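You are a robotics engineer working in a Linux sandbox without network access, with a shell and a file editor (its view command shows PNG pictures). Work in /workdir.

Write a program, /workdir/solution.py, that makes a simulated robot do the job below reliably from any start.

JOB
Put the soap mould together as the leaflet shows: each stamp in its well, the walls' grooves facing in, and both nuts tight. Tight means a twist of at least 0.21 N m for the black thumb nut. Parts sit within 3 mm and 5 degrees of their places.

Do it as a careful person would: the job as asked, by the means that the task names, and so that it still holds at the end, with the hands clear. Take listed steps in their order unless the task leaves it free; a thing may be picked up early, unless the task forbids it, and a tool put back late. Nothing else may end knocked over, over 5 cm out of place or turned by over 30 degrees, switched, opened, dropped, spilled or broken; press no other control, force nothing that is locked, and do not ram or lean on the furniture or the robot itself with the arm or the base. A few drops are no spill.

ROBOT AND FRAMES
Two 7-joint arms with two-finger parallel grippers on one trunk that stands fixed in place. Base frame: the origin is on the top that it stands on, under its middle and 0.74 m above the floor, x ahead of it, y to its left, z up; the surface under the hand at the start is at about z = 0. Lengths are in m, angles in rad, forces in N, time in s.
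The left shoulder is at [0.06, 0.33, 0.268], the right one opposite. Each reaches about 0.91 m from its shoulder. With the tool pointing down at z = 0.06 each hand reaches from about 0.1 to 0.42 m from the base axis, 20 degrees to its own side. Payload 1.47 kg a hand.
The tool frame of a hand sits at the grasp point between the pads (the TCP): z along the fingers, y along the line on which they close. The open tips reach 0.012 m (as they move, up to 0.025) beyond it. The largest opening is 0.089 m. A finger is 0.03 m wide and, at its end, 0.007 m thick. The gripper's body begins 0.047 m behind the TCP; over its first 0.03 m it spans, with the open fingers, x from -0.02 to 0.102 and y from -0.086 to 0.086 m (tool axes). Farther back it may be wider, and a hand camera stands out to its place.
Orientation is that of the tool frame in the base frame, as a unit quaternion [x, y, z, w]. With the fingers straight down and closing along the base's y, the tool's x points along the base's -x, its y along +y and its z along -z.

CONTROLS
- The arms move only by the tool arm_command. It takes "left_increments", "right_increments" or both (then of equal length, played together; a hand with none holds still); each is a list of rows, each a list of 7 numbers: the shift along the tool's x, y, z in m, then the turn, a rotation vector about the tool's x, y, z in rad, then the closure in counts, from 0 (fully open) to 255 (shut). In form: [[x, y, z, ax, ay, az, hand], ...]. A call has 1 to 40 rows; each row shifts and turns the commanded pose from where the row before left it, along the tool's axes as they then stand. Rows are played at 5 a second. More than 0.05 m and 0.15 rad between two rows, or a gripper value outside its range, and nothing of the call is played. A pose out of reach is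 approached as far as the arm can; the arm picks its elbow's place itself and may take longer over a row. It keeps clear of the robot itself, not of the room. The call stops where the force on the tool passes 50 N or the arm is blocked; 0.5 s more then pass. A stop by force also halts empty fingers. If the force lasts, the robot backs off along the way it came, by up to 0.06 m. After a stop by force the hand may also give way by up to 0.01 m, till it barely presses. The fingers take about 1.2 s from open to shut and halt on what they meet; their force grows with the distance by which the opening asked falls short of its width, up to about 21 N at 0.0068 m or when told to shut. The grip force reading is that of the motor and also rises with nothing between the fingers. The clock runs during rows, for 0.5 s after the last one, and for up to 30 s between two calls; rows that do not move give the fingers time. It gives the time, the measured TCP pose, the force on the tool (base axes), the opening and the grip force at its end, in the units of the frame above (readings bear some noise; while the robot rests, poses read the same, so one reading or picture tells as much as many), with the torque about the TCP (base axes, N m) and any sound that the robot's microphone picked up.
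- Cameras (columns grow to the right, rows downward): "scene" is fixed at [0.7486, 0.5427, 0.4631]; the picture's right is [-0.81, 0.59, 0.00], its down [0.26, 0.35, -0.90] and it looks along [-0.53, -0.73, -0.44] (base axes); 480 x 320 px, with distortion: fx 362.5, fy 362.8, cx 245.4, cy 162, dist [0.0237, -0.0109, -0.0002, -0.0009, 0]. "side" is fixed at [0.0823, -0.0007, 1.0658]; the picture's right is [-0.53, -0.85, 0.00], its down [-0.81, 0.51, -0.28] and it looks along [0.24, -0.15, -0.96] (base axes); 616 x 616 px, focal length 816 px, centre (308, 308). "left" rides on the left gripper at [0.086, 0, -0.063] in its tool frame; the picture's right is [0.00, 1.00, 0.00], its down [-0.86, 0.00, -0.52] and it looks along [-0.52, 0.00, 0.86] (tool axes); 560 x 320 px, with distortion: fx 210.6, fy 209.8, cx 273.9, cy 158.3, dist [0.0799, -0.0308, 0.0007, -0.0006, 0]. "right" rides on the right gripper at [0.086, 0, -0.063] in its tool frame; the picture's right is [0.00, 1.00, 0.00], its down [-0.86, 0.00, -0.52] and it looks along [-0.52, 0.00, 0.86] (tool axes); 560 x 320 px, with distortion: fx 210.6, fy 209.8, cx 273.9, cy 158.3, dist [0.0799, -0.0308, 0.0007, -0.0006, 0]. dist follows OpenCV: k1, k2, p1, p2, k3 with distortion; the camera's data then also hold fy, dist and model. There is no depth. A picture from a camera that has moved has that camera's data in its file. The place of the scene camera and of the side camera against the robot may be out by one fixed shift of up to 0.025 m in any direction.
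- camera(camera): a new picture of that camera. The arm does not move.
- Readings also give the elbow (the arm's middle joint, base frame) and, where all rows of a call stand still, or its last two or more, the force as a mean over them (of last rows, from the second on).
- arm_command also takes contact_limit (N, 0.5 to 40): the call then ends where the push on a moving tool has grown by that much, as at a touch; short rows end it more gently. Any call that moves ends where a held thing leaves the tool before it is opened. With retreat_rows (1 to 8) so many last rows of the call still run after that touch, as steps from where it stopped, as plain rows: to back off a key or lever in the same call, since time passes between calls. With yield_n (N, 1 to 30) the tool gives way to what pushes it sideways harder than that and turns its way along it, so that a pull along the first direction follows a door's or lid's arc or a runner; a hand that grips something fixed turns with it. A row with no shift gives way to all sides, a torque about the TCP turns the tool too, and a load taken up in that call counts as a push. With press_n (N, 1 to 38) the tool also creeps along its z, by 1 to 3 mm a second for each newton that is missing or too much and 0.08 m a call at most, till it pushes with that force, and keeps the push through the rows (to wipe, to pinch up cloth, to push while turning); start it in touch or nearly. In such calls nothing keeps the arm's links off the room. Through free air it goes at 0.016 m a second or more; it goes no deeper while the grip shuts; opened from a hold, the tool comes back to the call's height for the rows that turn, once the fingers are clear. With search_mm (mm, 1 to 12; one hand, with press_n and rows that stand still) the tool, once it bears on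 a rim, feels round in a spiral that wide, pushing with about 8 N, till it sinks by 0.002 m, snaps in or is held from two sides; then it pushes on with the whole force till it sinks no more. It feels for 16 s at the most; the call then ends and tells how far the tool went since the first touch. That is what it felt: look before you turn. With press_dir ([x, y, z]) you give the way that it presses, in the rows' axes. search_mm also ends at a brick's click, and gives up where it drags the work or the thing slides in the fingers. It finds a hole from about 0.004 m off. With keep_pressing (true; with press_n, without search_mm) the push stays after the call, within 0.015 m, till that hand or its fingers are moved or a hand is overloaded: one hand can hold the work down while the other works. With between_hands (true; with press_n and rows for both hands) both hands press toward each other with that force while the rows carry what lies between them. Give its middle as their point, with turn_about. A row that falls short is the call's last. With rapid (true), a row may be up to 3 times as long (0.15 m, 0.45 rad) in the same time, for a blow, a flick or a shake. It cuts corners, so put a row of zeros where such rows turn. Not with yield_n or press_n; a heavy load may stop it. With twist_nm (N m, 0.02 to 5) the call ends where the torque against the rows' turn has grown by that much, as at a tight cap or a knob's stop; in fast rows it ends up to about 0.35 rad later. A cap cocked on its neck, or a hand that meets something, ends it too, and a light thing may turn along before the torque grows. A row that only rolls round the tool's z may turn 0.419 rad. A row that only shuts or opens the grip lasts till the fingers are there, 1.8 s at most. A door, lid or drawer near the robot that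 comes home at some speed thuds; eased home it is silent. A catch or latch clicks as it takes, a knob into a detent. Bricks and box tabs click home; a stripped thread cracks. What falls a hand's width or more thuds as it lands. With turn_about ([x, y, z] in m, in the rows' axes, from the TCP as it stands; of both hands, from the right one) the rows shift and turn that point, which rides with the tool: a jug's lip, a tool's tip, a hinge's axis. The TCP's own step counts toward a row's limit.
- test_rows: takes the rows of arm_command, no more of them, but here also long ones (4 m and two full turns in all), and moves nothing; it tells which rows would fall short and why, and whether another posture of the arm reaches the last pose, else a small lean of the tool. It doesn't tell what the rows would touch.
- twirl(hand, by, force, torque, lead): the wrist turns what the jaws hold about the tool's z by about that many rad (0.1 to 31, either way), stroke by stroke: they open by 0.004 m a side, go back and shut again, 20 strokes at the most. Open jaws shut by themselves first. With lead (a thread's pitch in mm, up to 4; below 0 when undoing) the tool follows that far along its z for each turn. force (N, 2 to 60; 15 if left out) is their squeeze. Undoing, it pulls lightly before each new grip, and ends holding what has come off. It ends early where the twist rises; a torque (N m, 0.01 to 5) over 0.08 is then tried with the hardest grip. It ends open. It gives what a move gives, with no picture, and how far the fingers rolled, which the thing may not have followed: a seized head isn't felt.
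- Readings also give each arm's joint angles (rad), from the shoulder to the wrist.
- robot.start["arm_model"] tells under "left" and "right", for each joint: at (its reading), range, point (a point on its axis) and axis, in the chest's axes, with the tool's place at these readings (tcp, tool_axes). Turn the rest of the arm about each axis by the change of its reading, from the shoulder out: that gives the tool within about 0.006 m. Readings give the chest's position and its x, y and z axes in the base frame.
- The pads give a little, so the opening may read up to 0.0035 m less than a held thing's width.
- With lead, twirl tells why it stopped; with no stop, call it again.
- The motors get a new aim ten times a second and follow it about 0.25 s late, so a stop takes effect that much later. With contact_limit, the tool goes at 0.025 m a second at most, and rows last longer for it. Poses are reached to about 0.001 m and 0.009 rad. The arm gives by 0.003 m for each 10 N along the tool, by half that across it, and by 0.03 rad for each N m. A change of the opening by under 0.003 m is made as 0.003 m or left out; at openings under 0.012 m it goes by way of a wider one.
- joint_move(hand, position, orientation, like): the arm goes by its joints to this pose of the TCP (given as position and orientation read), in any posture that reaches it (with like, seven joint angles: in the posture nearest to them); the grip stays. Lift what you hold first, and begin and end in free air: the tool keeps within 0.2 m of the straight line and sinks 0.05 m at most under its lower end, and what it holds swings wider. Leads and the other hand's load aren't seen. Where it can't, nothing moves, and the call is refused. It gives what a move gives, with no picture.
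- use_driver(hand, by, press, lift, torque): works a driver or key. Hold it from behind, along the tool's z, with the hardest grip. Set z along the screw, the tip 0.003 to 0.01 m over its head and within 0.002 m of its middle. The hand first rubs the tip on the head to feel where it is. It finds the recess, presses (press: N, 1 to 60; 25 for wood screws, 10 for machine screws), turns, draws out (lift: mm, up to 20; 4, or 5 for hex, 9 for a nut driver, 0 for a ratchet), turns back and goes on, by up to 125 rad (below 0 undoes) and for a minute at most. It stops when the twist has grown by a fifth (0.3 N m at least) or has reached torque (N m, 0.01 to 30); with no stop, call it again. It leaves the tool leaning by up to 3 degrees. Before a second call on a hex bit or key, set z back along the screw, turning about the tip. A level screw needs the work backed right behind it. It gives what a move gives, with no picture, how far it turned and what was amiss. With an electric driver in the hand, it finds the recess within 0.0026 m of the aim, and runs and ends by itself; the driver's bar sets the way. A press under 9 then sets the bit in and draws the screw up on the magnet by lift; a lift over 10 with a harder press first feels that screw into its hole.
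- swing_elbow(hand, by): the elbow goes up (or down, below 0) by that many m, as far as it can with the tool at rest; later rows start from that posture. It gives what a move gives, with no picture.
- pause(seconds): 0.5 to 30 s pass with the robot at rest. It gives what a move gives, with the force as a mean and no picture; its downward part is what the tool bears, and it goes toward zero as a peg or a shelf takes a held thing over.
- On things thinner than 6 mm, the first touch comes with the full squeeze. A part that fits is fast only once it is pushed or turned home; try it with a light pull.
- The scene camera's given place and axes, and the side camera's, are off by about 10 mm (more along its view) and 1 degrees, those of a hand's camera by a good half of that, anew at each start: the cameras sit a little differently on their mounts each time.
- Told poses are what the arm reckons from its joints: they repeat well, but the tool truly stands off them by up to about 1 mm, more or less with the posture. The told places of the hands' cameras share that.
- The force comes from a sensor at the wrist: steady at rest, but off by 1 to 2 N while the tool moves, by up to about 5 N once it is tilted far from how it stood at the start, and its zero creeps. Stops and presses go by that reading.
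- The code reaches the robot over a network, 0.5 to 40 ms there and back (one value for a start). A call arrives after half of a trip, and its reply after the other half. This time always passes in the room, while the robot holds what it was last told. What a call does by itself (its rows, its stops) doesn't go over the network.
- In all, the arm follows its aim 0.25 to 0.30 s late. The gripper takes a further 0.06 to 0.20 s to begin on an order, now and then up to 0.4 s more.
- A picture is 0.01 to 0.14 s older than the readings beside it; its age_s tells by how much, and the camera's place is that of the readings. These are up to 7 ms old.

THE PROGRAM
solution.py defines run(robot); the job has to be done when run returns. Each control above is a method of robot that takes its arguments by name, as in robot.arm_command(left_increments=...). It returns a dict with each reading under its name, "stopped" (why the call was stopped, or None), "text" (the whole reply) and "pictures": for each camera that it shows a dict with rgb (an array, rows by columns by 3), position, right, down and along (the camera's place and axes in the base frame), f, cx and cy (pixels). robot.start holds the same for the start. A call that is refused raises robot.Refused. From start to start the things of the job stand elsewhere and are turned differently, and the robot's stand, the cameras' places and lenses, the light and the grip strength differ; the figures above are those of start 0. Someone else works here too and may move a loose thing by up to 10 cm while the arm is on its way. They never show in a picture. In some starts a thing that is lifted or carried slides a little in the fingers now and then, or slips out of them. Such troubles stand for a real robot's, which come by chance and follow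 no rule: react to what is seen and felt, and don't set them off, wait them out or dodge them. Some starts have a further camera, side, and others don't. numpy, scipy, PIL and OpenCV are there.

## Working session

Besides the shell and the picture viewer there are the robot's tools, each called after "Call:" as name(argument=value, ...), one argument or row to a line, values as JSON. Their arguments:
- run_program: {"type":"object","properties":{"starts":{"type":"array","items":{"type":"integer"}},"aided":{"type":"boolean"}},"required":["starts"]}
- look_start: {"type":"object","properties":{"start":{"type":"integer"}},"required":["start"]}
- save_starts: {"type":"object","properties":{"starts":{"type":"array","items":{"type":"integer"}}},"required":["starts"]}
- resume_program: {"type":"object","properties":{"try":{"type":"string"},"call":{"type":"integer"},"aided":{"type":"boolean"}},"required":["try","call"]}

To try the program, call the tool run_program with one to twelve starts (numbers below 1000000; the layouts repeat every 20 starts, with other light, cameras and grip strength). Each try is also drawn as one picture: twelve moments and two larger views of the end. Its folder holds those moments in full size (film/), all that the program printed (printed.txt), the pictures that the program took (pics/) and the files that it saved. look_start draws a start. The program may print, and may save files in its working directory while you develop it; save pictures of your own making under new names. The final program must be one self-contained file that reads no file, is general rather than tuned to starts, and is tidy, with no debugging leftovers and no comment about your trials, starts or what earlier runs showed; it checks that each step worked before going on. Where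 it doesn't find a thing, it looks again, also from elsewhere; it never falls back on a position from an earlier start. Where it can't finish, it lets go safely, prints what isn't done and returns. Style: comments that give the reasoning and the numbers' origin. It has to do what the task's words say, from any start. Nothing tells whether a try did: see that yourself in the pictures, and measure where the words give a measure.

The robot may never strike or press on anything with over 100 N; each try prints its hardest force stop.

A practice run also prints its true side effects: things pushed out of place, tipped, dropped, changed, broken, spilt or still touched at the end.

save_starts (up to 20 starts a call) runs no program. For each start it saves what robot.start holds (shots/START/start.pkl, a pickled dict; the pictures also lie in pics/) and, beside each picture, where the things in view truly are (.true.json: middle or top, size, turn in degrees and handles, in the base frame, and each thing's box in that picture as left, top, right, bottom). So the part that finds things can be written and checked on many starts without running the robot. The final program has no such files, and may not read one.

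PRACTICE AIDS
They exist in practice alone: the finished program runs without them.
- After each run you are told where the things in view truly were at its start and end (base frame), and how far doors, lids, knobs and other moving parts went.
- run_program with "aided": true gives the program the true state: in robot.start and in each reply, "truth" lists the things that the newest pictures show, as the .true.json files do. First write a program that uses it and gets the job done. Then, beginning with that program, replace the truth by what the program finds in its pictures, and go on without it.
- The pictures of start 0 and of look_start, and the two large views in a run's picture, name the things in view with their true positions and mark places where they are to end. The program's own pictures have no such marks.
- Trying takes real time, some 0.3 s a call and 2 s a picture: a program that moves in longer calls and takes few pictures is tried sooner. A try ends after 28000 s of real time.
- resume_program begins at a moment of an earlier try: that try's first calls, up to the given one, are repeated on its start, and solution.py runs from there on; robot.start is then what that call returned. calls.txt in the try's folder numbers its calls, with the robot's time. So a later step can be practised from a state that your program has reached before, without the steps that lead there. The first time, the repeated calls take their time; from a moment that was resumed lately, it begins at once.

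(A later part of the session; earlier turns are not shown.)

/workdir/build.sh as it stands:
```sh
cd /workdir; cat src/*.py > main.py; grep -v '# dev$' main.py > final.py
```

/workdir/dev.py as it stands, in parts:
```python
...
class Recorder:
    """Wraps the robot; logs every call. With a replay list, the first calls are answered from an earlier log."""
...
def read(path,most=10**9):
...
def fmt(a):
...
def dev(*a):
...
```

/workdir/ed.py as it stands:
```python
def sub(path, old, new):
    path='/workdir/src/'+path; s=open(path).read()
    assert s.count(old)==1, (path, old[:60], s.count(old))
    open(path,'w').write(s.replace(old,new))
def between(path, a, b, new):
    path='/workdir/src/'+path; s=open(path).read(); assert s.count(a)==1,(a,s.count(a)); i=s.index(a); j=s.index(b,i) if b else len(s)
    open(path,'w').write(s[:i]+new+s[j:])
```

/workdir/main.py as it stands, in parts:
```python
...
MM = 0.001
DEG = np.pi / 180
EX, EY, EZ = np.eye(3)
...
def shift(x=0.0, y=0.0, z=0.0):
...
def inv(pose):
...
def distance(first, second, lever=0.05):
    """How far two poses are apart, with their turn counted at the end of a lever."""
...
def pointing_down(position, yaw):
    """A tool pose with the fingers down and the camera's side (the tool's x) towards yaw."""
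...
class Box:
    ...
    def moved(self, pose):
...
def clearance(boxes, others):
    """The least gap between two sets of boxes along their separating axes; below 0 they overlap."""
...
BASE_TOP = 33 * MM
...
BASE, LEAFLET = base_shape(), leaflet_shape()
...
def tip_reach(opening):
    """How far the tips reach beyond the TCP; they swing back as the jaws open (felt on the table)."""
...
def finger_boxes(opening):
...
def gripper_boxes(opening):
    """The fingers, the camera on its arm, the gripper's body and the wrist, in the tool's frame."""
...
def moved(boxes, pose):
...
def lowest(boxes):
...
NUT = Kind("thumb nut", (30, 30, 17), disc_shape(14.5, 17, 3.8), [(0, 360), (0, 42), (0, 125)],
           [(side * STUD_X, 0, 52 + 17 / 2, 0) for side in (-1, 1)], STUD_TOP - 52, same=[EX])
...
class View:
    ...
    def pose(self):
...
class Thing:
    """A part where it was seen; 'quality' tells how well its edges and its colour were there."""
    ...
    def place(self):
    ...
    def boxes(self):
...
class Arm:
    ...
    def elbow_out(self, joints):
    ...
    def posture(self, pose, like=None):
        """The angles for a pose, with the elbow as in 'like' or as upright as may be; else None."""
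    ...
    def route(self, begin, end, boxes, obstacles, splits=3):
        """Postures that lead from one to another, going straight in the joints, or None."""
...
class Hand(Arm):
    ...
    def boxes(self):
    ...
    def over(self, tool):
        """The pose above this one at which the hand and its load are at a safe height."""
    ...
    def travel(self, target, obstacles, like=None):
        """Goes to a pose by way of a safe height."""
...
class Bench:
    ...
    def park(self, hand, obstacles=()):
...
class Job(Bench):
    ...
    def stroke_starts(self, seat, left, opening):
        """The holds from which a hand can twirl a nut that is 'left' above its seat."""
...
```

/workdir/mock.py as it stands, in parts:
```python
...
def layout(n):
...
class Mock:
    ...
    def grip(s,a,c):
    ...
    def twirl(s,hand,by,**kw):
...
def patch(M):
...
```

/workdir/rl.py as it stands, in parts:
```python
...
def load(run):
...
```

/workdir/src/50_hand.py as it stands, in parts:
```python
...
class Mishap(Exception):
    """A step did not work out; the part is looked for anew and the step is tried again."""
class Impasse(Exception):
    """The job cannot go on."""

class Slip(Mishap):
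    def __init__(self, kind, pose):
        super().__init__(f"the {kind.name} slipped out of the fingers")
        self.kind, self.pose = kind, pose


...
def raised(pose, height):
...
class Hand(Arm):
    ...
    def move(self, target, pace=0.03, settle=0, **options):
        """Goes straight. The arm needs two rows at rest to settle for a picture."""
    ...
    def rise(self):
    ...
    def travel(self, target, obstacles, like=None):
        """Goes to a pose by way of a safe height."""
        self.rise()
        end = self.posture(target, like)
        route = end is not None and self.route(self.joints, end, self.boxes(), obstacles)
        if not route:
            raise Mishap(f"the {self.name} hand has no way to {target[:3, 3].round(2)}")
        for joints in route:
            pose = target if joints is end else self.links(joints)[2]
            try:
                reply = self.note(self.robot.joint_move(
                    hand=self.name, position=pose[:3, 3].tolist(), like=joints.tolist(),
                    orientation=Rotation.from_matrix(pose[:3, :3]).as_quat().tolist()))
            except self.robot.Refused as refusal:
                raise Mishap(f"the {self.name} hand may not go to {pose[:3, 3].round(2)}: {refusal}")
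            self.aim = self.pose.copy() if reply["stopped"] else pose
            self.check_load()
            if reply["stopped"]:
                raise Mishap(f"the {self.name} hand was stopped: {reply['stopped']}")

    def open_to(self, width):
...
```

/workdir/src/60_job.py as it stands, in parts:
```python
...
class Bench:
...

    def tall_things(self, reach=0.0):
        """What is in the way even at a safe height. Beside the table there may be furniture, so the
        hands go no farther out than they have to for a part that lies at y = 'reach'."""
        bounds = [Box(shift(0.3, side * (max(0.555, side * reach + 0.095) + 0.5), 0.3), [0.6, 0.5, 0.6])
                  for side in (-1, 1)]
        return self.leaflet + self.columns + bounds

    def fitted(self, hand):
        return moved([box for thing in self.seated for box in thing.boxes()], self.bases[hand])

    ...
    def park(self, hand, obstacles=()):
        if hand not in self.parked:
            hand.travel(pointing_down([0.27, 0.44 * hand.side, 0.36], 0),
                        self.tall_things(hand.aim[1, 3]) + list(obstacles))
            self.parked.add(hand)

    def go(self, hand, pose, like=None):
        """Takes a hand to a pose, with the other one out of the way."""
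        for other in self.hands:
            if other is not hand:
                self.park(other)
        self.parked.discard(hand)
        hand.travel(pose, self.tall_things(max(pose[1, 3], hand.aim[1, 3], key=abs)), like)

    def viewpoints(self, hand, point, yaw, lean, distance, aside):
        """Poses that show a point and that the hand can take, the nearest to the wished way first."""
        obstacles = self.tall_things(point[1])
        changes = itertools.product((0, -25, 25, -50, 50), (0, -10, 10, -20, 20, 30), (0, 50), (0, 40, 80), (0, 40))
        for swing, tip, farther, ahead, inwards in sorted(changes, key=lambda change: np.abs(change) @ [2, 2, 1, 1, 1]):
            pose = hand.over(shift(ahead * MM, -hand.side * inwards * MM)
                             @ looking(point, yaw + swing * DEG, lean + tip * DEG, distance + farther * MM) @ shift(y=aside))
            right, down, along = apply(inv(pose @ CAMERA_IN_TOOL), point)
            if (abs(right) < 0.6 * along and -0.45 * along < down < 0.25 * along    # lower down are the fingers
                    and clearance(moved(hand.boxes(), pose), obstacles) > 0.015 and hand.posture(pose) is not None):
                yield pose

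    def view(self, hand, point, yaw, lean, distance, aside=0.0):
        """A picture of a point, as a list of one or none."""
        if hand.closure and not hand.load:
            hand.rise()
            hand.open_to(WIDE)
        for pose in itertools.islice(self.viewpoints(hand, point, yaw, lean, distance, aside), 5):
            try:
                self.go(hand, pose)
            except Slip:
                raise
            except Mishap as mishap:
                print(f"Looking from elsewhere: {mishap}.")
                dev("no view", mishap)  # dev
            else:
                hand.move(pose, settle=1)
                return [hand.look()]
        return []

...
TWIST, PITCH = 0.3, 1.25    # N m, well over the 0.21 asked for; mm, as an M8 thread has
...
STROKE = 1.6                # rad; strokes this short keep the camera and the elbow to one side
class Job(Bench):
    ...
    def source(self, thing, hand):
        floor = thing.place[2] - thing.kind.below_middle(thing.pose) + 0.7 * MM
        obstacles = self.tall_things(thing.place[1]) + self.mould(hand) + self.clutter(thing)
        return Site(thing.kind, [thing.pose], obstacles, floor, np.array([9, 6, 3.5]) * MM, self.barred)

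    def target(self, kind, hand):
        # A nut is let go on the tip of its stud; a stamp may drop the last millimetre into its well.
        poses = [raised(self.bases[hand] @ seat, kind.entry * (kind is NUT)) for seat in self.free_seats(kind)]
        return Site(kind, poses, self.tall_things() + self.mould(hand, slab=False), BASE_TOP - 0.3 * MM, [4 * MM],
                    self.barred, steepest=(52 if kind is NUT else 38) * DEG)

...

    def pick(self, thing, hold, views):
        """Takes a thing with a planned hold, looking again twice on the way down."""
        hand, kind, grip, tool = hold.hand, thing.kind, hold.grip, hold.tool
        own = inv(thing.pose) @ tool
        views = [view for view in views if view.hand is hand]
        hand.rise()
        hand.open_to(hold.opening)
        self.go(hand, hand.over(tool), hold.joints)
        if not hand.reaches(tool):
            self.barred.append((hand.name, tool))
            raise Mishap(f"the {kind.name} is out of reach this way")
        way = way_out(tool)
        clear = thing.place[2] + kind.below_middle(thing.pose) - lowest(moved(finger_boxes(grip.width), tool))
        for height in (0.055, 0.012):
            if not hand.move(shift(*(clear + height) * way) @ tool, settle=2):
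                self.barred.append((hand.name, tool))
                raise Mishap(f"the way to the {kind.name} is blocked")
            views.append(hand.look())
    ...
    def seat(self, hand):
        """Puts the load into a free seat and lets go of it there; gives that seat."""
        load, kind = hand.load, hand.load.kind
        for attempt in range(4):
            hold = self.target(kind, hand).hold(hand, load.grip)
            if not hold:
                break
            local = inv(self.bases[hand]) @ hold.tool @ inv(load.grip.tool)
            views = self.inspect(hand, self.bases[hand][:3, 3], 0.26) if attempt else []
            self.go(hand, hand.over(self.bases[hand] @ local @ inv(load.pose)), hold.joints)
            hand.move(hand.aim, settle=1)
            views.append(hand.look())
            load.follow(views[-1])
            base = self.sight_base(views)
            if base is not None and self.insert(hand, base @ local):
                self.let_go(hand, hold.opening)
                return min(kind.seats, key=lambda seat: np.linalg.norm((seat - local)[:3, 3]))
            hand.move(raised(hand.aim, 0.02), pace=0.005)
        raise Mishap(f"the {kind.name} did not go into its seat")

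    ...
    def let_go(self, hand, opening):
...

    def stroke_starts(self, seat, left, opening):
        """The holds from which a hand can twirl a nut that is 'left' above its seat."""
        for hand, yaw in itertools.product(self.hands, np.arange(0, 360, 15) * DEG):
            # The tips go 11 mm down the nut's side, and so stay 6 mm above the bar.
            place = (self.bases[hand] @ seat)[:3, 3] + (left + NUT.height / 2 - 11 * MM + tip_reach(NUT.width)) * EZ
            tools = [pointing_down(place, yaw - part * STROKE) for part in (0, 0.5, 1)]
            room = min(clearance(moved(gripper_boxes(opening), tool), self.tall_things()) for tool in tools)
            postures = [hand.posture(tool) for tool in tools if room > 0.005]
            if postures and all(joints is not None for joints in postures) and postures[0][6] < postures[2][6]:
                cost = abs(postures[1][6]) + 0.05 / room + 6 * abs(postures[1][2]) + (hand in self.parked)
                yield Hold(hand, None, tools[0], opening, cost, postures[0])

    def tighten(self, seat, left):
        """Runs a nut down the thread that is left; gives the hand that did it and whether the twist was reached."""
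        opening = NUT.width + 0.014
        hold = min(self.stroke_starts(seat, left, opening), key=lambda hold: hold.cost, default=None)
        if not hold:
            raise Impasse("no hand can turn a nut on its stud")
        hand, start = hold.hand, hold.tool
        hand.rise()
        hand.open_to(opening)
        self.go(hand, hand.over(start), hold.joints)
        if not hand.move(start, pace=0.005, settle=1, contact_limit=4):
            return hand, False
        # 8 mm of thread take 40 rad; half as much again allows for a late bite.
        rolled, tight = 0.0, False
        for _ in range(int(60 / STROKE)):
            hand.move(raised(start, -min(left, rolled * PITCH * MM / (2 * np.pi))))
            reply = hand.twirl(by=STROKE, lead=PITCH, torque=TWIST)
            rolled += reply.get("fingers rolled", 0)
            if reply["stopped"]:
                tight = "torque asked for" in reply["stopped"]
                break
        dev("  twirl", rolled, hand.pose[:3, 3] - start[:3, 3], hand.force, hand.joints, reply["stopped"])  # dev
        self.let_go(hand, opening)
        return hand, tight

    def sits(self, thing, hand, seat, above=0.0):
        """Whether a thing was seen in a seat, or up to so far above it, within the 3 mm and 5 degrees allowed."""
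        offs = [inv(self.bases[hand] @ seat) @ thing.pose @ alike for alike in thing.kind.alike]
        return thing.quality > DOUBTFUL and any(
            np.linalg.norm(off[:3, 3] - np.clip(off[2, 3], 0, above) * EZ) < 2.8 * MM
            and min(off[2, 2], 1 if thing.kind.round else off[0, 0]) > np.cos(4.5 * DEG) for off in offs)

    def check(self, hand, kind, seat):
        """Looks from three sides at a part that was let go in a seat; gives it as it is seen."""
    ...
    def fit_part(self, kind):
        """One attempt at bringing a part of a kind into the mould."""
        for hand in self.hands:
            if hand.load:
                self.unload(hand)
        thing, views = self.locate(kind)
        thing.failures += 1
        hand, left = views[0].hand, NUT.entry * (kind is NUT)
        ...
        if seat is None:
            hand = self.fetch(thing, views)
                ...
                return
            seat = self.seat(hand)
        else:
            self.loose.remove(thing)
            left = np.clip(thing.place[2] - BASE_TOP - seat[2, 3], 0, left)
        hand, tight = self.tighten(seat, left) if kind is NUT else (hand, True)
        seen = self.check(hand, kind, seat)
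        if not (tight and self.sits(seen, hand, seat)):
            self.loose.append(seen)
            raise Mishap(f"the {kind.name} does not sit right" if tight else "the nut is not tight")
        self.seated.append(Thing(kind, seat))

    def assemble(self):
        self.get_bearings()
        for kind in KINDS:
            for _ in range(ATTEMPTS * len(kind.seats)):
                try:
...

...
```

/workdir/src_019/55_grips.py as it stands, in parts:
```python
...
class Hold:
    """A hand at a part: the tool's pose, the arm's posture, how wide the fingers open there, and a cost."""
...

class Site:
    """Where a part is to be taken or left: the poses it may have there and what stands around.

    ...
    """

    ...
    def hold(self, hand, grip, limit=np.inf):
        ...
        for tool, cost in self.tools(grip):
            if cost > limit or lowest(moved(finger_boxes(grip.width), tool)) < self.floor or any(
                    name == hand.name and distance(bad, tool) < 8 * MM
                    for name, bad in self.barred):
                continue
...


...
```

```bash
cd /workdir && export OMP_NUM_THREADS=1 OPENBLAS_NUM_THREADS=1 && cat > t11.py <<'E'
from mock import *
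for n in range(20):
    B,L,out=layout(n)
    ys=[b.pose[1,3] for b in out]; xs=[b.pose[0,3] for b in out]
    lo=min(out,key=lambda b:b.pose[1,3]); hi=max(out,key=lambda b:b.pose[1,3])
    print(n,'base',dev.fmt(B),'leaflet y %.3f x %.3f'%(L[1,3],L[0,3]),lo.kind.name,dev.fmt(lo.pose),hi.kind.name,dev.fmt(hi.pose))
E
python t11.py; ls shots/14 shots/14/pics shots/3/pics
```

```text
0 base <367.0 -155.0 33.0|r0.0 p-0.0 y-88.0> leaflet y -0.155 x 0.584 thumb nut <335.0 -578.0 9.0|r0.0 p-0.0 y0.0> cross divider <447.0 215.0 28.0|r0.0 p-0.0 y-90.0>
1 base <309.0 -107.0 33.0|r0.0 p-0.0 y-88.0> leaflet y -0.105 x 0.534 lavender stamp <228.0 -552.0 7.0|r0.0 p-0.0 y0.0> cross divider <399.0 260.0 28.0|r0.0 p-0.0 y-92.0>
2 base <310.0 -96.0 33.0|r0.0 p-0.0 y-9.0> leaflet y -0.105 x 0.584 clamp bar <350.0 -449.0 22.0|r0.0 p-0.0 y0.0> cross divider <426.0 258.0 28.0|r0.0 p-0.0 y-91.0>
3 base <314.0 44.0 33.0|r0.0 p-0.0 y-95.0> leaflet y 0.045 x 0.534 thumb nut <286.0 -374.0 9.0|r0.0 p-0.0 y0.0> short wall <437.0 488.0 20.0|r0.0 p-0.0 y-55.0>
4 base <358.0 -106.0 33.0|r0.0 p-0.0 y-91.0> leaflet y -0.105 x 0.584 clamp bar <259.0 -456.0 20.0|r0.0 p6.0 y-4.0> cross divider <438.0 262.0 28.0|r0.0 p-0.0 y-90.0>
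5 base <355.0 -10.0 33.0|r0.0 p-0.0 y-90.0> leaflet y -0.005 x 0.584 lavender stamp <209.0 -422.0 7.0|r0.0 p-0.0 y0.0> cross divider <438.0 362.0 28.0|r0.0 p-0.0 y-90.0>
6 base <370.0 -10.0 33.0|r0.0 p-0.0 y-92.0> leaflet y -0.005 x 0.584 thumb nut <283.0 -441.0 9.0|r0.0 p-0.0 y0.0> cross divider <438.0 362.0 28.0|r0.0 p-0.0 y-90.0>
7 base <323.0 -114.0 33.0|r0.0 p-0.0 y-168.0> leaflet y -0.105 x 0.584 clamp bar <350.0 -449.0 22.0|r0.0 p-0.0 y0.0> cross divider <438.0 262.0 28.0|r0.0 p-0.0 y-90.0>
8 base <316.0 43.0 33.0|r0.0 p-0.0 y-92.0> leaflet y 0.045 x 0.534 thumb nut <279.0 -368.0 9.0|r0.0 p-0.0 y0.0> short wall <427.0 416.0 28.0|r0.0 p-0.0 y94.0>
9 base <355.0 -10.0 33.0|r0.0 p-0.0 y-90.0> leaflet y -0.005 x 0.584 lavender stamp <325.0 -445.0 7.0|r0.0 p-0.0 y0.0> cross divider <438.0 362.0 28.0|r0.0 p-0.0 y-90.0>
10 base <257.0 15.0 33.0|r0.0 p-0.0 y-24.0> leaflet y -0.005 x 0.534 lavender stamp <211.0 -419.0 7.0|r0.0 p-0.0 y0.0> cross divider <396.0 370.0 28.0|r0.0 p-0.0 y-90.0>
11 base <274.0 -112.0 33.0|r0.0 p-0.0 y-1.0> leaflet y -0.055 x 0.534 lavender stamp <227.0 -486.0 7.0|r0.0 p-0.0 y0.0> cross divider <388.0 312.0 28.0|r0.0 p-0.0 y-90.0>
12 base <305.0 -60.0 33.0|r0.0 p-0.0 y-90.0> leaflet y -0.055 x 0.534 lavender stamp <251.0 -480.0 7.0|r0.0 p-0.0 y0.0> short wall <439.0 335.0 20.0|r0.0 p-0.0 y87.0>
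13 base <370.0 -56.0 33.0|r0.0 p-0.0 y-91.0> leaflet y -0.055 x 0.584 thumb nut <353.0 -485.0 9.0|r0.0 p-0.0 y0.0> cross divider <438.0 312.0 28.0|r0.0 p-0.0 y-90.0>
14 base <337.0 -185.0 33.0|r0.0 p-0.0 y-1.0> leaflet y -0.105 x 0.584 clamp bar <263.0 -480.0 13.0|r23.0 p-0.0 y-3.0> short wall <467.0 276.0 28.0|r0.0 p-0.0 y99.0>
15 base <328.0 -10.0 33.0|r0.0 p-0.0 y-13.0> leaflet y -0.005 x 0.584 lavender stamp <334.0 -438.0 7.0|r0.0 p-0.0 y0.0> cross divider <438.0 362.0 28.0|r0.0 p-0.0 y-90.0>
16 base <281.0 -88.0 33.0|r0.0 p-0.0 y-180.0> leaflet y -0.055 x 0.534 thumb nut <245.0 -475.0 9.0|r0.0 p-0.0 y0.0> short wall <461.0 321.0 5.0|r90.0 p-0.0 y85.0>
17 base <346.0 -139.0 33.0|r0.0 p-0.0 y-1.0> leaflet y -0.105 x 0.584 lavender stamp <213.0 -526.0 7.0|r0.0 p-0.0 y0.0> cross divider <438.0 262.0 28.0|r0.0 p-0.0 y-90.0>
18 base <305.0 -60.0 33.0|r0.0 p-0.0 y-90.0> leaflet y -0.055 x 0.534 lavender stamp <245.0 -468.0 7.0|r0.0 p-0.0 y0.0> cross divider <388.0 312.0 28.0|r0.0 p-0.0 y-90.0>
19 base <355.0 -110.0 33.0|r0.0 p-0.0 y-90.0> leaflet y -0.105 x 0.584 lavender stamp <230.0 -530.0 7.0|r0.0 p-0.0 y0.0> cross divider <438.0 262.0 28.0|r0.0 p-0.0 y-90.0>
shots/14:
pics
start.pkl

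shots/14/pics:
000_left.json
000_left.png
000_left.true.json
000_right.json
000_right.png
000_right.true.json
000_scene.json
000_scene.png
000_scene.true.json
000_side.json
000_side.png
000_side.true.json

shots/3/pics:
000_left.json
000_left.png
000_left.true.json
000_right.json
000_right.png
000_right.true.json
000_scene.json
000_scene.png
000_scene.true.json
000_side.json
000_side.png
000_side.true.json
```

```bash
cd /workdir && export OMP_NUM_THREADS=1 OPENBLAS_NUM_THREADS=1 && python - <<'E'
from ed import *
between('60_job.py','    def tall_things(self','    def fitted(self','''    def tall_things(self):
        """What is in the way even at a safe height. The work is laid out to both sides of the leaflet;
        farther out than 0.6 m from that, and than the hands' own starting room, there may be furniture."""
        middle = self.leaflet[0].pose[1, 3]
        bounds = [Box(shift(0.3, side * (max(0.555, side * middle + 0.6) + 0.5), 0.3), [0.6, 0.5, 0.6])
                  for side in (-1, 1)]
        return self.leaflet + self.columns + bounds

''')
sub('60_job.py','''            hand.travel(pointing_down([0.27, 0.44 * hand.side, 0.36], 0),
                        self.tall_things(hand.aim[1, 3]) + list(obstacles))''','''            hand.travel(pointing_down([0.27, 0.44 * hand.side, 0.36], 0), self.tall_things() + list(obstacles))''')
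sub('60_job.py','self.tall_things(max(pose[1, 3], hand.aim[1, 3], key=abs))','self.tall_things()')
sub('60_job.py','self.tall_things(point[1])','self.tall_things()')
sub('60_job.py','self.tall_things(thing.place[1])','self.tall_things()')
E
sh build.sh; python mock.py 14 11
```

```text
Trying again: the left hand has no way to [ 0.21 -0.18  0.15].
   623 MISHAP the left hand has no way to [ 0.21 -0.18  0.15] 
Trying again: the left hand has no way to [ 0.21 -0.18  0.15].
   654 MISHAP the left hand has no way to [ 0.21 -0.18  0.15] 
Trying again: the left hand has no way to [ 0.21 -0.18  0.15].
   707 MISHAP the left hand has no way to [ 0.21 -0.18  0.15] 
Trying again: the left hand has no way to [ 0.21 -0.18  0.15].
   716 MISHAP the left hand has no way to [ 0.21 -0.18  0.15] 
Trying again: the left hand has no way to [ 0.21 -0.18  0.15].
   768 MISHAP the left hand has no way to [ 0.21 -0.18  0.15] 
Trying again: the left hand has no way to [ 0.21 -0.18  0.15].
   777 MISHAP the left hand has no way to [ 0.21 -0.18  0.15] 
Trying again: the left hand has no way to [ 0.21 -0.18  0.15].
   829 MISHAP the left hand has no way to [ 0.21 -0.18  0.15] 
Trying again: the left hand has no way to [ 0.21 -0.18  0.15].
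   838 MISHAP the left hand has no way to [ 0.21 -0.18  0.15] 
Trying again: the left hand has no way to [ 0.21 -0.18  0.15].
   890 MISHAP the left hand has no way to [ 0.21 -0.18  0.15] 
Trying again: the left hand has no way to [ 0.21 -0.18  0.15].
   899 MISHAP the left hand has no way to [ 0.21 -0.18  0.15] 
Trying again: the left hand has no way to [ 0.21 -0.18  0.15].
   951 MISHAP the left hand has no way to [ 0.21 -0.18  0.15] 
Trying again: the left hand has no way to [ 0.21 -0.18  0.15].
   960 MISHAP the left hand has no way to [ 0.21 -0.18  0.15] 
Trying again: the left hand has no way to [ 0.21 -0.18  0.15].
   1012 MISHAP the left hand has no way to [ 0.21 -0.18  0.15] 
Trying again: the left hand has no way to [ 0.21 -0.18  0.15].
   1021 MISHAP the left hand has no way to [ 0.21 -0.18  0.15] 
Trying again: the left hand has no way to [ 0.21 -0.18  0.15].
   1073 MISHAP the left hand has no way to [ 0.21 -0.18  0.15] 
Trying again: the left hand has no way to [ 0.21 -0.18  0.15].
   1082 MISHAP the left hand has no way to [ 0.21 -0.18  0.15] 
Giving up: a thumb nut could not be fitted. Not fitted: 2 x thumb nut.
14 calls 1083 bad ['thumb nut', 'thumb nut'] 33 s
Trying again: the left hand has no way to [ 0.14 -0.11  0.15].
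   714 MISHAP the left hand has no way to [ 0.14 -0.11  0.15] 
Trying again: the left hand has no way to [ 0.14 -0.11  0.15].
   768 MISHAP the left hand has no way to [ 0.14 -0.11  0.15] 
Trying again: the left hand has no way to [ 0.14 -0.11  0.15].
   821 MISHAP the left hand has no way to [ 0.14 -0.11  0.15] 
Trying again: the left hand has no way to [ 0.14 -0.11  0.15].
   874 MISHAP the left hand has no way to [ 0.14 -0.11  0.15] 
Trying again: the left hand has no way to [ 0.14 -0.11  0.15].
   927 MISHAP the left hand has no way to [ 0.14 -0.11  0.15] 
Trying again: the left hand has no way to [ 0.14 -0.11  0.15].
   980 MISHAP the left hand has no way to [ 0.14 -0.11  0.15] 
Trying again: the left hand has no way to [ 0.14 -0.11  0.15].
   1033 MISHAP the left hand has no way to [ 0.14 -0.11  0.15] 
Trying again: the left hand has no way to [ 0.14 -0.11  0.15].
   1086 MISHAP the left hand has no way to [ 0.14 -0.11  0.15] 
Trying again: the left hand has no way to [ 0.14 -0.11  0.15].
   1139 MISHAP the left hand has no way to [ 0.14 -0.11  0.15] 
Trying again: the left hand has no way to [ 0.14 -0.11  0.15].
   1192 MISHAP the left hand has no way to [ 0.14 -0.11  0.15] 
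Trying again: the left hand has no way to [ 0.14 -0.11  0.15].
   1245 MISHAP the left hand has no way to [ 0.14 -0.11  0.15] 
Trying again: the left hand has no way to [ 0.14 -0.11  0.15].
   1298 MISHAP the left hand has no way to [ 0.14 -0.11  0.15] 
Trying again: the left hand has no way to [ 0.14 -0.11  0.15].
   1351 MISHAP the left hand has no way to [ 0.14 -0.11  0.15] 
Trying again: the left hand has no way to [ 0.14 -0.11  0.15].
   1404 MISHAP the left hand has no way to [ 0.14 -0.11  0.15] 
Trying again: the left hand has no way to [ 0.14 -0.11  0.15].
   1457 MISHAP the left hand has no way to [ 0.14 -0.11  0.15] 
Giving up: a thumb nut could not be fitted. Not fitted: 1 x thumb nut.
11 calls 1458 bad ['thumb nut'] 37 s
```

```bash
cd /workdir && export OMP_NUM_THREADS=1 OPENBLAS_NUM_THREADS=1 && cat > t12.py <<'E'
from mock import *
for n in (14,11,17,10,2,15,16,7):
    M=Mock(n); patch(M); dev.quiet=True
    J=Job(dev.Recorder(M,write=False)); J.bases={h:M.B for h in J.hands}; J.leaflet=moved(LEAFLET.boxes,M.L)
    for h in J.hands: J.park(h)
    for seat in NUT.seats:
        print(n,'stud',dev.fmt(M.B@seat))
        holds=sorted(J.stroke_starts(seat,NUT.entry,0.044),key=lambda h:h.cost)
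        for h in holds[:5]:
            hand=h.hand; t=hand.over(h.tool); end=hand.posture(t,h.joints)
            r=end is not None and hand.route(hand.joints,end,hand.boxes(),J.tall_things())
            print('   ',hand.name,dev.fmt(h.tool),'%.2f'%h.cost,h.joints,'end',end is not None,'route',r and len(r), 'elbow %.3f'%hand.elbow_out(h.joints))
E
python t12.py
```

```text
14 stud <205.0 -182.7 93.5|r0.0 p-0.0 y-1.0>
    left <205.0 -182.7 123.4|r180.0 p-0.0 y105.0> 4.20 [ 0.66  0.42  0.7   1.93 -0.33  0.92 -2.93] end True route None elbow 0.208
    left <205.0 -182.7 123.4|r180.0 p-0.0 y120.0> 4.48 [ 1.3   0.33  0.    1.94 -0.    0.88 -2.89] end True route 1 elbow 0.192
    left <205.0 -182.7 123.4|r180.0 p-0.0 y180.0> 4.78 [ 1.3   0.33  0.    1.94 -0.    0.88 -1.85] end True route 1 elbow 0.192
    left <205.0 -182.7 123.4|r180.0 p-0.0 y165.0> 4.81 [ 1.3   0.33  0.    1.94 -0.    0.88 -2.11] end True route 1 elbow 0.192
    left <205.0 -182.7 123.4|r180.0 p-0.0 y135.0> 4.95 [ 1.3   0.33  0.    1.94 -0.    0.88 -2.63] end True route 1 elbow 0.192
14 stud <469.0 -187.3 93.5|r0.0 p-0.0 y-1.0>
    right <469.0 -187.3 123.4|r180.0 p-0.0 y60.0> 2.86 [ 0.34  0.03  0.    2.33 -0.    0.78 -0.71] end True route 1 elbow 0.310
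    right <469.0 -187.3 123.4|r180.0 p-0.0 y75.0> 2.92 [ 0.34  0.03  0.    2.33 -0.    0.78 -0.97] end True route 1 elbow 0.310
    right <469.0 -187.3 123.4|r180.0 p-0.0 y45.0> 3.11 [ 0.34  0.03  0.    2.33 -0.    0.78 -0.45] end True route 1 elbow 0.310
    right <469.0 -187.3 123.4|r180.0 p-0.0 y90.0> 3.20 [ 0.34  0.03  0.    2.33 -0.    0.78 -1.24] end True route 1 elbow 0.310
    right <469.0 -187.3 123.4|r180.0 p-0.0 y135.0> 3.36 [ 0.34  0.03  0.    2.33 -0.    0.78 -2.02] end True route 1 elbow 0.310
11 stud <142.0 -109.7 93.5|r0.0 p-0.0 y-1.0>
    left <142.0 -109.7 123.4|r180.0 p-0.0 y105.0> 3.95 [ 0.35  0.14  1.05  2.28 -0.18  0.8  -2.93] end False route False elbow 0.264
    left <142.0 -109.7 123.4|r180.0 p-0.0 y180.0> 4.10 [ 1.39  0.07  0.    2.28  0.    0.79 -1.76] end True route 1 elbow 0.258
    left <142.0 -109.7 123.4|r180.0 p-0.0 y120.0> 4.24 [ 1.39  0.07  0.    2.28  0.    0.79 -2.8 ] end True route 1 elbow 0.258
    left <142.0 -109.7 123.4|r180.0 p-0.0 y165.0> 4.37 [ 1.39  0.07  0.    2.28  0.    0.79 -2.02] end True route 1 elbow 0.258
11 stud <406.0 -114.3 93.5|r0.0 p-0.0 y-1.0>
    right <406.0 -114.3 123.4|r180.0 p-0.0 y75.0> 2.30 [ 0.56 -0.05  0.    2.42  0.    0.77 -0.75] end True route 1 elbow 0.310
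    right <406.0 -114.3 123.4|r180.0 p-0.0 y90.0> 2.48 [ 0.56 -0.05  0.    2.42  0.    0.77 -1.01] end True route 1 elbow 0.310
    right <406.0 -114.3 123.4|r180.0 p-0.0 y60.0> 2.58 [ 0.56 -0.05  0.    2.42  0.    0.77 -0.49] end True route 1 elbow 0.310
    right <406.0 -114.3 123.4|r180.0 p-0.0 y105.0> 2.75 [ 0.56 -0.05  0.    2.42  0.    0.77 -1.27] end True route 1 elbow 0.310
    right <406.0 -114.3 123.4|r180.0 p-0.0 y45.0> 2.83 [ 0.56 -0.05  0.    2.42  0.    0.77 -0.23] end True route 1 elbow 0.310
17 stud <214.0 -136.7 93.5|r0.0 p-0.0 y-1.0>
    right <214.0 -136.7 123.4|r180.0 p-0.0 y75.0> 3.80 [ 0.59 -0.71  0.35  2.93  0.29  0.91 -0.63] end True route 1 elbow 0.399
    right <214.0 -136.7 123.4|r180.0 p-0.0 y90.0> 3.83 [ 0.59 -0.71  0.35  2.93  0.29  0.91 -0.89] end True route 1 elbow 0.399
    left <214.0 -136.7 123.4|r180.0 p-0.0 y105.0> 3.87 [ 0.27  0.39  1.05  2.09 -0.43  0.9  -2.89] end True route 1 elbow 0.251
    right <214.0 -136.7 123.4|r180.0 p-0.0 y105.0> 4.04 [ 0.59 -0.71  0.35  2.93  0.29  0.91 -1.16] end True route 1 elbow 0.399
    right <214.0 -136.7 123.4|r180.0 p-0.0 y60.0> 4.10 [ 0.59 -0.7   0.35  2.93  0.29  0.91 -0.37] end True route 1 elbow 0.399
17 stud <478.0 -141.3 93.5|r0.0 p-0.0 y-1.0>
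    right <478.0 -141.3 123.4|r180.0 p-0.0 y150.0> 3.47 [ 0.42  0.11  0.    2.24  0.    0.8  -2.19] end True route 1 elbow 0.296
    right <478.0 -141.3 123.4|r180.0 p-0.0 y75.0> 3.48 [ 0.42  0.11  0.    2.24  0.    0.8  -0.89] end True route 1 elbow 0.296
    right <478.0 -141.3 123.4|r180.0 p-0.0 y135.0> 3.51 [ 0.42  0.11  0.    2.24  0.    0.8  -1.93] end True route 1 elbow 0.296
    right <478.0 -141.3 123.4|r180.0 p-0.0 y60.0> 3.63 [ 0.42  0.11  0.    2.24  0.    0.8  -0.62] end True route 1 elbow 0.296
    right <478.0 -141.3 123.4|r180.0 p-0.0 y165.0> 3.73 [ 0.42  0.11  0.    2.24  0.    0.8  -2.46] end True route 1 elbow 0.296
10 stud <136.4 68.7 93.5|r0.0 p-0.0 y-24.0>
    right <136.4 68.7 123.4|r180.0 p-0.0 y120.0> 1.64 [ 1.38 -0.05  0.    2.43 -0.    0.77 -0.71] end True route 1 elbow 0.294
    right <136.4 68.7 123.4|r180.0 p-0.0 y135.0> 1.82 [ 1.38 -0.05  0.    2.43 -0.    0.77 -0.97] end True route 1 elbow 0.294
    right <136.4 68.7 123.4|r180.0 p-0.0 y105.0> 1.91 [ 1.38 -0.05  0.    2.43 -0.    0.77 -0.45] end True route 1 elbow 0.294
    right <136.4 68.7 123.4|r180.0 p-0.0 y150.0> 1.99 [ 1.38 -0.05  0.    2.43 -0.    0.77 -1.24] end True route 1 elbow 0.294
    right <136.4 68.7 123.4|r180.0 p-0.0 y90.0> 2.13 [ 1.38 -0.05  0.    2.43 -0.    0.77 -0.19] end True route 1 elbow 0.294
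10 stud <377.6 -38.7 93.5|r0.0 p-0.0 y-24.0>
    right <377.6 -38.7 123.4|r180.0 p-0.0 y90.0> 1.81 [ 0.74  0.02  0.    2.34 -0.    0.78 -0.83] end True route 1 elbow 0.290
    right <377.6 -38.7 123.4|r180.0 p-0.0 y75.0> 2.01 [ 0.74  0.02  0.    2.34 -0.    0.78 -0.57] end True route 1 elbow 0.290
    right <377.6 -38.7 123.4|r180.0 p-0.0 y105.0> 2.07 [ 0.74  0.02  0.    2.34 -0.    0.78 -1.09] end True route 1 elbow 0.290
    right <377.6 -38.7 123.4|r180.0 p-0.0 y120.0> 2.28 [ 0.74  0.02  0.    2.34 -0.    0.78 -1.35] end True route 1 elbow 0.290
    right <377.6 -38.7 123.4|r180.0 p-0.0 y60.0> 2.28 [ 0.74  0.02  0.    2.34 -0.    0.78 -0.3 ] end True route 1 elbow 0.290
2 stud <179.6 -75.4 93.5|r0.0 p-0.0 y-9.0>
    right <179.6 -75.4 123.4|r180.0 p-0.0 y105.0> 4.73 [ 0.81 -0.54  0.35  2.83  0.24  0.83 -0.89] end True route 1 elbow 0.395
    right <179.6 -75.4 123.4|r180.0 p-0.0 y90.0> 4.82 [ 0.81 -0.54  0.35  2.83  0.24  0.83 -0.62] end True route 1 elbow 0.395
    right <179.6 -75.4 123.4|r180.0 p-0.0 y120.0> 4.99 [ 0.81 -0.54  0.35  2.83  0.24  0.83 -1.15] end True route 1 elbow 0.395
    right <179.6 -75.4 123.4|r180.0 p-0.0 y75.0> 5.08 [ 0.81 -0.54  0.35  2.83  0.24  0.83 -0.36] end True route 1 elbow 0.395
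    left <179.6 -75.4 123.4|r180.0 p-0.0 y120.0> 5.12 [ 1.28 -0.    0.    2.37  0.    0.77 -2.9 ] end True route 1 elbow 0.280
2 stud <440.4 -116.6 93.5|r0.0 p-0.0 y-9.0>
    right <440.4 -116.6 123.4|r180.0 p-0.0 y75.0> 1.94 [ 0.51  0.04  0.    2.32  0.    0.78 -0.8 ] end True route 1 elbow 0.299
    right <440.4 -116.6 123.4|r180.0 p-0.0 y90.0> 2.20 [ 0.51  0.04  0.    2.32  0.    0.78 -1.06] end True route 1 elbow 0.299
    right <440.4 -116.6 123.4|r180.0 p-0.0 y60.0> 2.21 [ 0.51  0.04  0.    2.32  0.    0.78 -0.54] end True route 1 elbow 0.299
    right <440.4 -116.6 123.4|r180.0 p-0.0 y45.0> 2.47 [ 0.51  0.04  0.    2.32  0.    0.78 -0.27] end True route 1 elbow 0.299
    right <440.4 -116.6 123.4|r180.0 p-0.0 y105.0> 2.47 [ 0.51  0.04  0.    2.32  0.    0.78 -1.32] end True route 1 elbow 0.299
15 stud <199.4 19.7 93.5|r0.0 p-0.0 y-13.0>
    right <199.4 19.7 123.4|r180.0 p-0.0 y120.0> 1.21 [ 1.19 -0.15  0.    2.53  0.    0.76 -0.9 ] end True route 1 elbow 0.322
    right <199.4 19.7 123.4|r180.0 p-0.0 y105.0> 1.26 [ 1.19 -0.15  0.    2.53  0.    0.76 -0.64] end True route 1 elbow 0.322
    right <199.4 19.7 123.4|r180.0 p-0.0 y135.0> 1.47 [ 1.19 -0.15  0.    2.53  0.    0.76 -1.17] end True route 1 elbow 0.322
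    right <199.4 19.7 123.4|r180.0 p-0.0 y90.0> 1.53 [ 1.19 -0.15  0.    2.53  0.    0.76 -0.38] end True route 1 elbow 0.322
    right <199.4 19.7 123.4|r180.0 p-0.0 y150.0> 1.73 [ 1.19 -0.15  0.    2.53  0.    0.76 -1.43] end True route 1 elbow 0.322
15 stud <456.6 -39.7 93.5|r0.0 p-0.0 y-13.0>
    right <456.6 -39.7 123.4|r180.0 p-0.0 y75.0> 2.39 [ 0.63  0.2   0.    2.11  0.    0.83 -0.68] end True route 1 elbow 0.265
    right <456.6 -39.7 123.4|r180.0 p-0.0 y90.0> 2.42 [ 0.63  0.2   0.    2.11  0.    0.83 -0.94] end True route 1 elbow 0.265
    right <456.6 -39.7 123.4|r180.0 p-0.0 y60.0> 2.67 [ 0.63  0.2   0.    2.11  0.    0.83 -0.42] end True route 1 elbow 0.265
    right <456.6 -39.7 123.4|r180.0 p-0.0 y105.0> 2.69 [ 0.63  0.2   0.    2.11  0.    0.83 -1.2 ] end True route 1 elbow 0.265
    right <456.6 -39.7 123.4|r180.0 p-0.0 y120.0> 2.80 [ 0.63  0.2   0.    2.11  0.    0.83 -1.46] end True route 1 elbow 0.265
16 stud <413.0 -88.0 93.5|r0.0 p-0.0 y-180.0>
    right <413.0 -88.0 123.4|r180.0 p-0.0 y75.0> 2.57 [ 0.6   0.01  0.    2.35 -0.    0.78 -0.71] end True route 1 elbow 0.298
    right <413.0 -88.0 123.4|r180.0 p-0.0 y90.0> 2.66 [ 0.6   0.01  0.    2.35 -0.    0.78 -0.97] end True route 1 elbow 0.298
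    right <413.0 -88.0 123.4|r180.0 p-0.0 y60.0> 2.85 [ 0.6   0.01  0.    2.35 -0.    0.78 -0.45] end True route 1 elbow 0.298
    right <413.0 -88.0 123.4|r180.0 p-0.0 y105.0> 2.94 [ 0.6   0.01  0.    2.35 -0.    0.78 -1.23] end True route 1 elbow 0.298
    right <413.0 -88.0 123.4|r180.0 p-0.0 y135.0> 2.97 [ 0.6   0.01  0.    2.35 -0.    0.78 -1.76] end True route 1 elbow 0.298
16 stud <149.0 -88.0 93.5|r0.0 p-0.0 y-180.0>
    left <149.0 -88.0 123.4|r180.0 p-0.0 y180.0> 4.03 [ 1.36  0.01  0.    2.35 -0.    0.78 -1.78] end True route 1 elbow 0.275
    left <149.0 -88.0 123.4|r180.0 p-0.0 y120.0> 4.11 [ 1.36  0.01  0.    2.35  0.    0.78 -2.83] end True route 1 elbow 0.275
    left <149.0 -88.0 123.4|r180.0 p-0.0 y165.0> 4.30 [ 1.36  0.01  0.    2.35 -0.    0.78 -2.04] end True route 1 elbow 0.275
    left <149.0 -88.0 123.4|r180.0 p-0.0 y135.0> 4.36 [ 1.36  0.01  0.    2.35  0.    0.78 -2.57] end True route 1 elbow 0.275
    right <149.0 -88.0 123.4|r180.0 p-0.0 y90.0> 5.65 [ 0.57 -0.77  0.7   2.88  0.57  0.98 -0.79] end True route 1 elbow 0.396
7 stud <452.1 -86.6 93.5|r0.0 p-0.0 y-168.0>
    right <452.1 -86.6 123.4|r180.0 p-0.0 y75.0> 2.20 [ 0.56  0.11  0.    2.23 -0.    0.8  -0.75] end True route 1 elbow 0.285
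    right <452.1 -86.6 123.4|r180.0 p-0.0 y90.0> 2.38 [ 0.56  0.11  0.    2.23 -0.    0.8  -1.02] end True route 1 elbow 0.285
    right <452.1 -86.6 123.4|r180.0 p-0.0 y60.0> 2.48 [ 0.56  0.11  0.    2.23 -0.    0.8  -0.49] end True route 1 elbow 0.285
    right <452.1 -86.6 123.4|r180.0 p-0.0 y105.0> 2.65 [ 0.56  0.11  0.    2.23 -0.    0.8  -1.28] end True route 1 elbow 0.285
    right <452.1 -86.6 123.4|r180.0 p-0.0 y45.0> 2.73 [ 0.56  0.11  0.    2.23 -0.    0.8  -0.23] end True route 1 elbow 0.285
7 stud <193.9 -141.4 93.5|r0.0 p-0.0 y-168.0>
    left <193.9 -141.4 123.4|r180.0 p-0.0 y120.0> 4.21 [ 1.29  0.2   0.    2.11  0.    0.83 -2.89] end True route 1 elbow 0.225
    left <193.9 -141.4 123.4|r180.0 p-0.0 y180.0> 4.40 [ 1.29  0.2   0.    2.11  0.    0.83 -1.85] end True route 1 elbow 0.225
    left <193.9 -141.4 123.4|r180.0 p-0.0 y135.0> 4.46 [ 1.29  0.2   0.    2.11  0.    0.83 -2.63] end True route 1 elbow 0.225
    left <193.9 -141.4 123.4|r180.0 p-0.0 y165.0> 4.54 [ 1.29  0.2   0.    2.11  0.    0.83 -2.11] end True route 1 elbow 0.225
    right <193.9 -141.4 123.4|r180.0 p-0.0 y75.0> 5.85 [ 0.32 -0.93  0.7   2.95  0.62  1.08 -0.84] end True route 1 elbow 0.365
```

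```bash
cd /workdir && export OMP_NUM_THREADS=1 OPENBLAS_NUM_THREADS=1 && python - <<'E'
from ed import *
between('60_job.py','    def stroke_starts(self','    def sits(self','''    def stroke_starts(self, seat, left, opening):
        """The holds from which a hand can twirl a nut that is 'left' above its seat."""
        for hand, yaw in itertools.product(self.hands, np.arange(0, 360, 15) * DEG):
            # The tips go 11 mm down the nut's side, and so stay 6 mm above the bar.
            place = (self.bases[hand] @ seat)[:3, 3] + (left + NUT.height / 2 - 11 * MM + tip_reach(NUT.width)) * EZ
            tools = [pointing_down(place, yaw - part * STROKE) for part in (0, 0.5, 1)]
            room = min(clearance(moved(gripper_boxes(opening), tool), self.tall_things()) for tool in tools)
            postures = [hand.posture(tool) for tool in tools if room > 0.005 and not is_barred(self.barred, hand, tools[0])]
            if postures and all(joints is not None for joints in postures) and postures[0][6] < postures[2][6]:
                swivel = max(abs(joints[2]) for joints in postures)
                cost = abs(postures[1][6]) + 0.05 / room + 6 * swivel + (hand in self.parked)
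                yield Hold(hand, None, tools[0], opening, cost, postures[0])

    def tighten(self, seat, left):
        """Runs a nut down the thread that is left; gives the hand that did it and whether the twist was reached."""
        opening = NUT.width + 0.014
        hold = min(self.stroke_starts(seat, left, opening), key=lambda hold: hold.cost, default=None)
        if not hold:
            raise Impasse("no hand can turn a nut on its stud")
        hand, start = hold.hand, hold.tool
        hand.rise()
        hand.open_to(opening)
        self.hover(hold, start)
        if not hand.move(start, pace=0.005, settle=1, contact_limit=4):
            return hand, False
        # 8 mm of thread take 40 rad; half as much again allows for a late bite.
        rolled, tight = 0.0, False
        for _ in range(int(60 / STROKE)):
            hand.move(raised(start, -min(left, rolled * PITCH * MM / (2 * np.pi))))
            reply = hand.twirl(by=STROKE, lead=PITCH, torque=TWIST)
            rolled += reply.get("fingers rolled", 0)
            if reply["stopped"]:
                tight = "torque asked for" in reply["stopped"]
                break
        dev("  twirl", rolled, hand.pose[:3, 3] - start[:3, 3], hand.force, hand.joints, reply["stopped"])  # dev
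        self.let_go(hand, opening)
        return hand, tight

''')
sub('55_grips.py','''class Site:''','''def is_barred(barred, hand, tool):
    return any(other is hand and distance(bad, tool) < 8 * MM for other, bad in barred)


class Site:''')
sub('55_grips.py','''            if cost > limit or lowest(moved(finger_boxes(grip.width), tool)) < self.floor or any(
                    name == hand.name and distance(bad, tool) < 8 * MM
                    for name, bad in self.barred):''','''            if (cost > limit or lowest(moved(finger_boxes(grip.width), tool)) < self.floor
                    or is_barred(self.barred, hand, tool)):''')
s=open('src/60_job.py').read().replace('self.barred.append((hand.name, ','self.barred.append((hand, '); open('src/60_job.py','w').write(s)
sub('60_job.py','''    def pick(self, thing, hold, views):''','''    def hover(self, hold, tool):
        """Takes a hand above 'tool', which is about the hold's pose. A hold that it can't get to is barred."""
        try:
            self.go(hold.hand, hold.hand.over(tool), hold.joints)
        except Blocked:
            self.barred.append((hold.hand, hold.tool))
            raise

    def pick(self, thing, hold, views):''')
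sub('60_job.py','''        self.go(hand, hand.over(tool), hold.joints)
        if not hand.reaches''','''        self.hover(hold, tool)
        if not hand.reaches''')
sub('60_job.py','''            self.go(hand, hand.over(self.bases[hand] @ local @ inv(load.pose)), hold.joints)''','''            self.hover(hold, self.bases[hand] @ local @ inv(load.pose))''')
sub('60_job.py','''        self.go(hand, hand.over(tool), hold.joints)
        hand.move(raised(tool, 0.012)''','''        self.hover(hold, tool)
        hand.move(raised(tool, 0.012)''')
sub('60_job.py','''            except Slip:
                raise
            except Mishap as mishap:
                print(f"Looking from elsewhere''','''            except Blocked as mishap:
                print(f"Looking from elsewhere''')
sub('50_hand.py','''class Slip(Mishap):''','''class Blocked(Mishap):
    """A hand did not get to a pose."""


class Slip(Mishap):''')
sub('50_hand.py','''raise Mishap(f"the {self.name} hand has no way''','''raise Blocked(f"the {self.name} hand has no way''')
sub('50_hand.py','''raise Mishap(f"the {self.name} hand may not go''','''raise Blocked(f"the {self.name} hand may not go''')
sub('50_hand.py','''raise Mishap(f"the {self.name} hand was stopped''','''raise Blocked(f"the {self.name} hand was stopped''')
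between('60_job.py','''            seat = self.seat(hand)
        else:''','''    def assemble(self''','''            seat = self.seat(hand)
            # It counts as loose until it has been seen to sit right.
            thing.pose = raised(self.bases[hand] @ seat, left)
            self.loose.append(thing)
        else:
            left = np.clip(thing.place[2] - BASE_TOP - seat[2, 3], 0, left)
        hand, tight = self.tighten(seat, left) if kind is NUT else (hand, True)
        seen = self.check(hand, kind, seat)
        thing.pose = seen.pose
        if not (tight and self.sits(seen, hand, seat)):
            raise Mishap(f"the {kind.name} does not sit right" if tight else "the nut is not tight")
        self.loose.remove(thing)
        self.seated.append(Thing(kind, seat))

''')
E
sh build.sh; python mock.py 14 11; cat prof.py; ls -la --time-style=full-iso runs/015_*/printed.txt runs/015_*/log.pkl runs/019*/printed.txt; free -m; nproc
```

```text
The mould is together and both nuts are tight.
14 calls 784 bad [] 19 s
The mould is together and both nuts are tight.
11 calls 780 bad [] 20 s
import sys,cProfile,pstats,resource,time
import dev, main
dev.quiet=True
r=dev.offline(sys.argv[1])
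print('log MB',resource.getrusage(0).ru_maxrss/1024)
p=cProfile.Profile(); p.enable()
try: main.run(r)
except dev.End: print('end at',r.n)
p.disable()
print('peak MB',resource.getrusage(0).ru_maxrss/1024,'cpu',time.process_time())
pstats.Stats(p).sort_stats('cumtime').print_stats(38)
-rw-r--r-- 1 agent agent 15690852 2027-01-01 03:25:27.381170667 +0000 runs/015_start22/log.pkl
-rw-r--r-- 1 agent agent       49 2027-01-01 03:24:38.265168319 +0000 runs/015_start22/printed.txt
-rw-r--r-- 1 agent agent 15696738 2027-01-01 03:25:25.461605118 +0000 runs/015_start23/log.pkl
-rw-r--r-- 1 agent agent      208 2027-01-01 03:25:10.101169841 +0000 runs/015_start23/printed.txt
-rw-r--r-- 1 agent agent 15690609 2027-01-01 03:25:23.153170465 +0000 runs/015_start27/log.pkl
-rw-r--r-- 1 agent agent       49 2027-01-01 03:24:35.125168169 +0000 runs/015_start27/printed.txt
-rw-r--r-- 1 agent agent 15691206 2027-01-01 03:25:09.206213655 +0000 runs/015_start28/log.pkl
-rw-r--r-- 1 agent agent       49 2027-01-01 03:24:22.877167584 +0000 runs/015_start28/printed.txt
-rw-r--r-- 1 agent agent 15691110 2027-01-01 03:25:13.549170006 +0000 runs/015_start30/log.pkl
-rw-r--r-- 1 agent agent       49 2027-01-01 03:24:24.953167683 +0000 runs/015_start30/printed.txt
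-rw-r--r-- 1 agent agent 15691212 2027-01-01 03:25:23.146362868 +0000 runs/015_start34/log.pkl
-rw-r--r-- 1 agent agent       73 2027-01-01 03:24:35.597168192 +0000 runs/015_start34/printed.txt
-rw-r--r-- 1 agent agent 15693064 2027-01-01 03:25:11.302820839 +0000 runs/015_start36/log.pkl
-rw-r--r-- 1 agent agent       49 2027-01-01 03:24:23.897167632 +0000 runs/015_start36/printed.txt
-rw-r--r-- 1 agent agent 15690665 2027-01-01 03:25:10.431524641 +0000 runs/015_start38/log.pkl
-rw-r--r-- 1 agent agent       49 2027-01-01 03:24:22.897167585 +0000 runs/015_start38/printed.txt
-rw-r--r-- 1 agent agent      209 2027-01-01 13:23:26.803166258 +0000 runs/019_start0/printed.txt
-rw-r--r-- 1 agent agent     1370 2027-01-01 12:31:32.927017395 +0000 runs/019_start21/printed.txt
-rw-r--r-- 1 agent agent     1370 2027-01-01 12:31:41.551017808 +0000 runs/019_start27/printed.txt
               total        used        free      shared  buff/cache   available
Mem:            3984         349        3563          13         293        3635
Swap:              0           0           0
1
```

```bash
cd /workdir && export OMP_NUM_THREADS=1 OPENBLAS_NUM_THREADS=1 && sed -i 's/^import ds/import ds,dev/' t13.py && python t13.py 27
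```

```text
imports MB 80.83203125
loaded MB 154.45703125 24 0.590452447
base 162.671875 2.60051055
leaflet 162.671875 5.233653282
lavender stamp [('<357.3 -260.8 8.6|r-0.7 p1.2 y-0.0>', np.float64(0.79)), ('<304.6 -391.5 17.2|r0.9 p2.5 y0.0>', np.float64(0.7))] 240 11
pine stamp [('<377.4 -385.0 17.0|r0.4 p1.5 y0.0>', np.float64(0.69)), ('<377.4 -315.3 17.0|r-0.3 p0.9 y-0.0>', np.float64(0.69))] 240 14
honey stamp [('<451.8 -298.7 16.3|r-1.4 p0.4 y-0.0>', np.float64(0.72)), ('<448.8 -385.2 16.5|r-0.6 p0.2 y-0.0>', np.float64(0.69))] 240 17
long wall [('<282.4 194.8 27.8|r0.6 p0.3 y90.1>', np.float64(0.8)), ('<230.4 194.9 27.7|r1.1 p0.1 y90.1>', np.float64(0.71))] 259 25
short wall [('<386.7 259.2 27.3|r-0.4 p0.1 y89.9>', np.float64(0.77)), ('<333.5 28.1 4.6|r-90.5 p0.1 y-158.4>', np.float64(0.73))] 272 34
long divider [('<334.5 195.1 27.6|r-0.0 p0.2 y90.1>', np.float64(0.76))] 272 39
cross divider [('<438.4 262.6 28.0|r-0.1 p-0.3 y90.1>', np.float64(0.68)), ('<438.5 128.3 27.8|r-0.2 p0.1 y89.8>', np.float64(0.65))] 272 43
clamp bar [('<348.4 -447.9 23.0|r0.4 p0.3 y-0.2>', np.float64(0.76))] 301 57
thumb nut [('<209.0 -354.7 18.6|r0.8 p-0.2 y-0.0>', np.float64(0.65)), ('<253.7 -263.1 17.1|r88.7 p-0.1 y-5.8>', np.float64(0.58))] 319 65
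```

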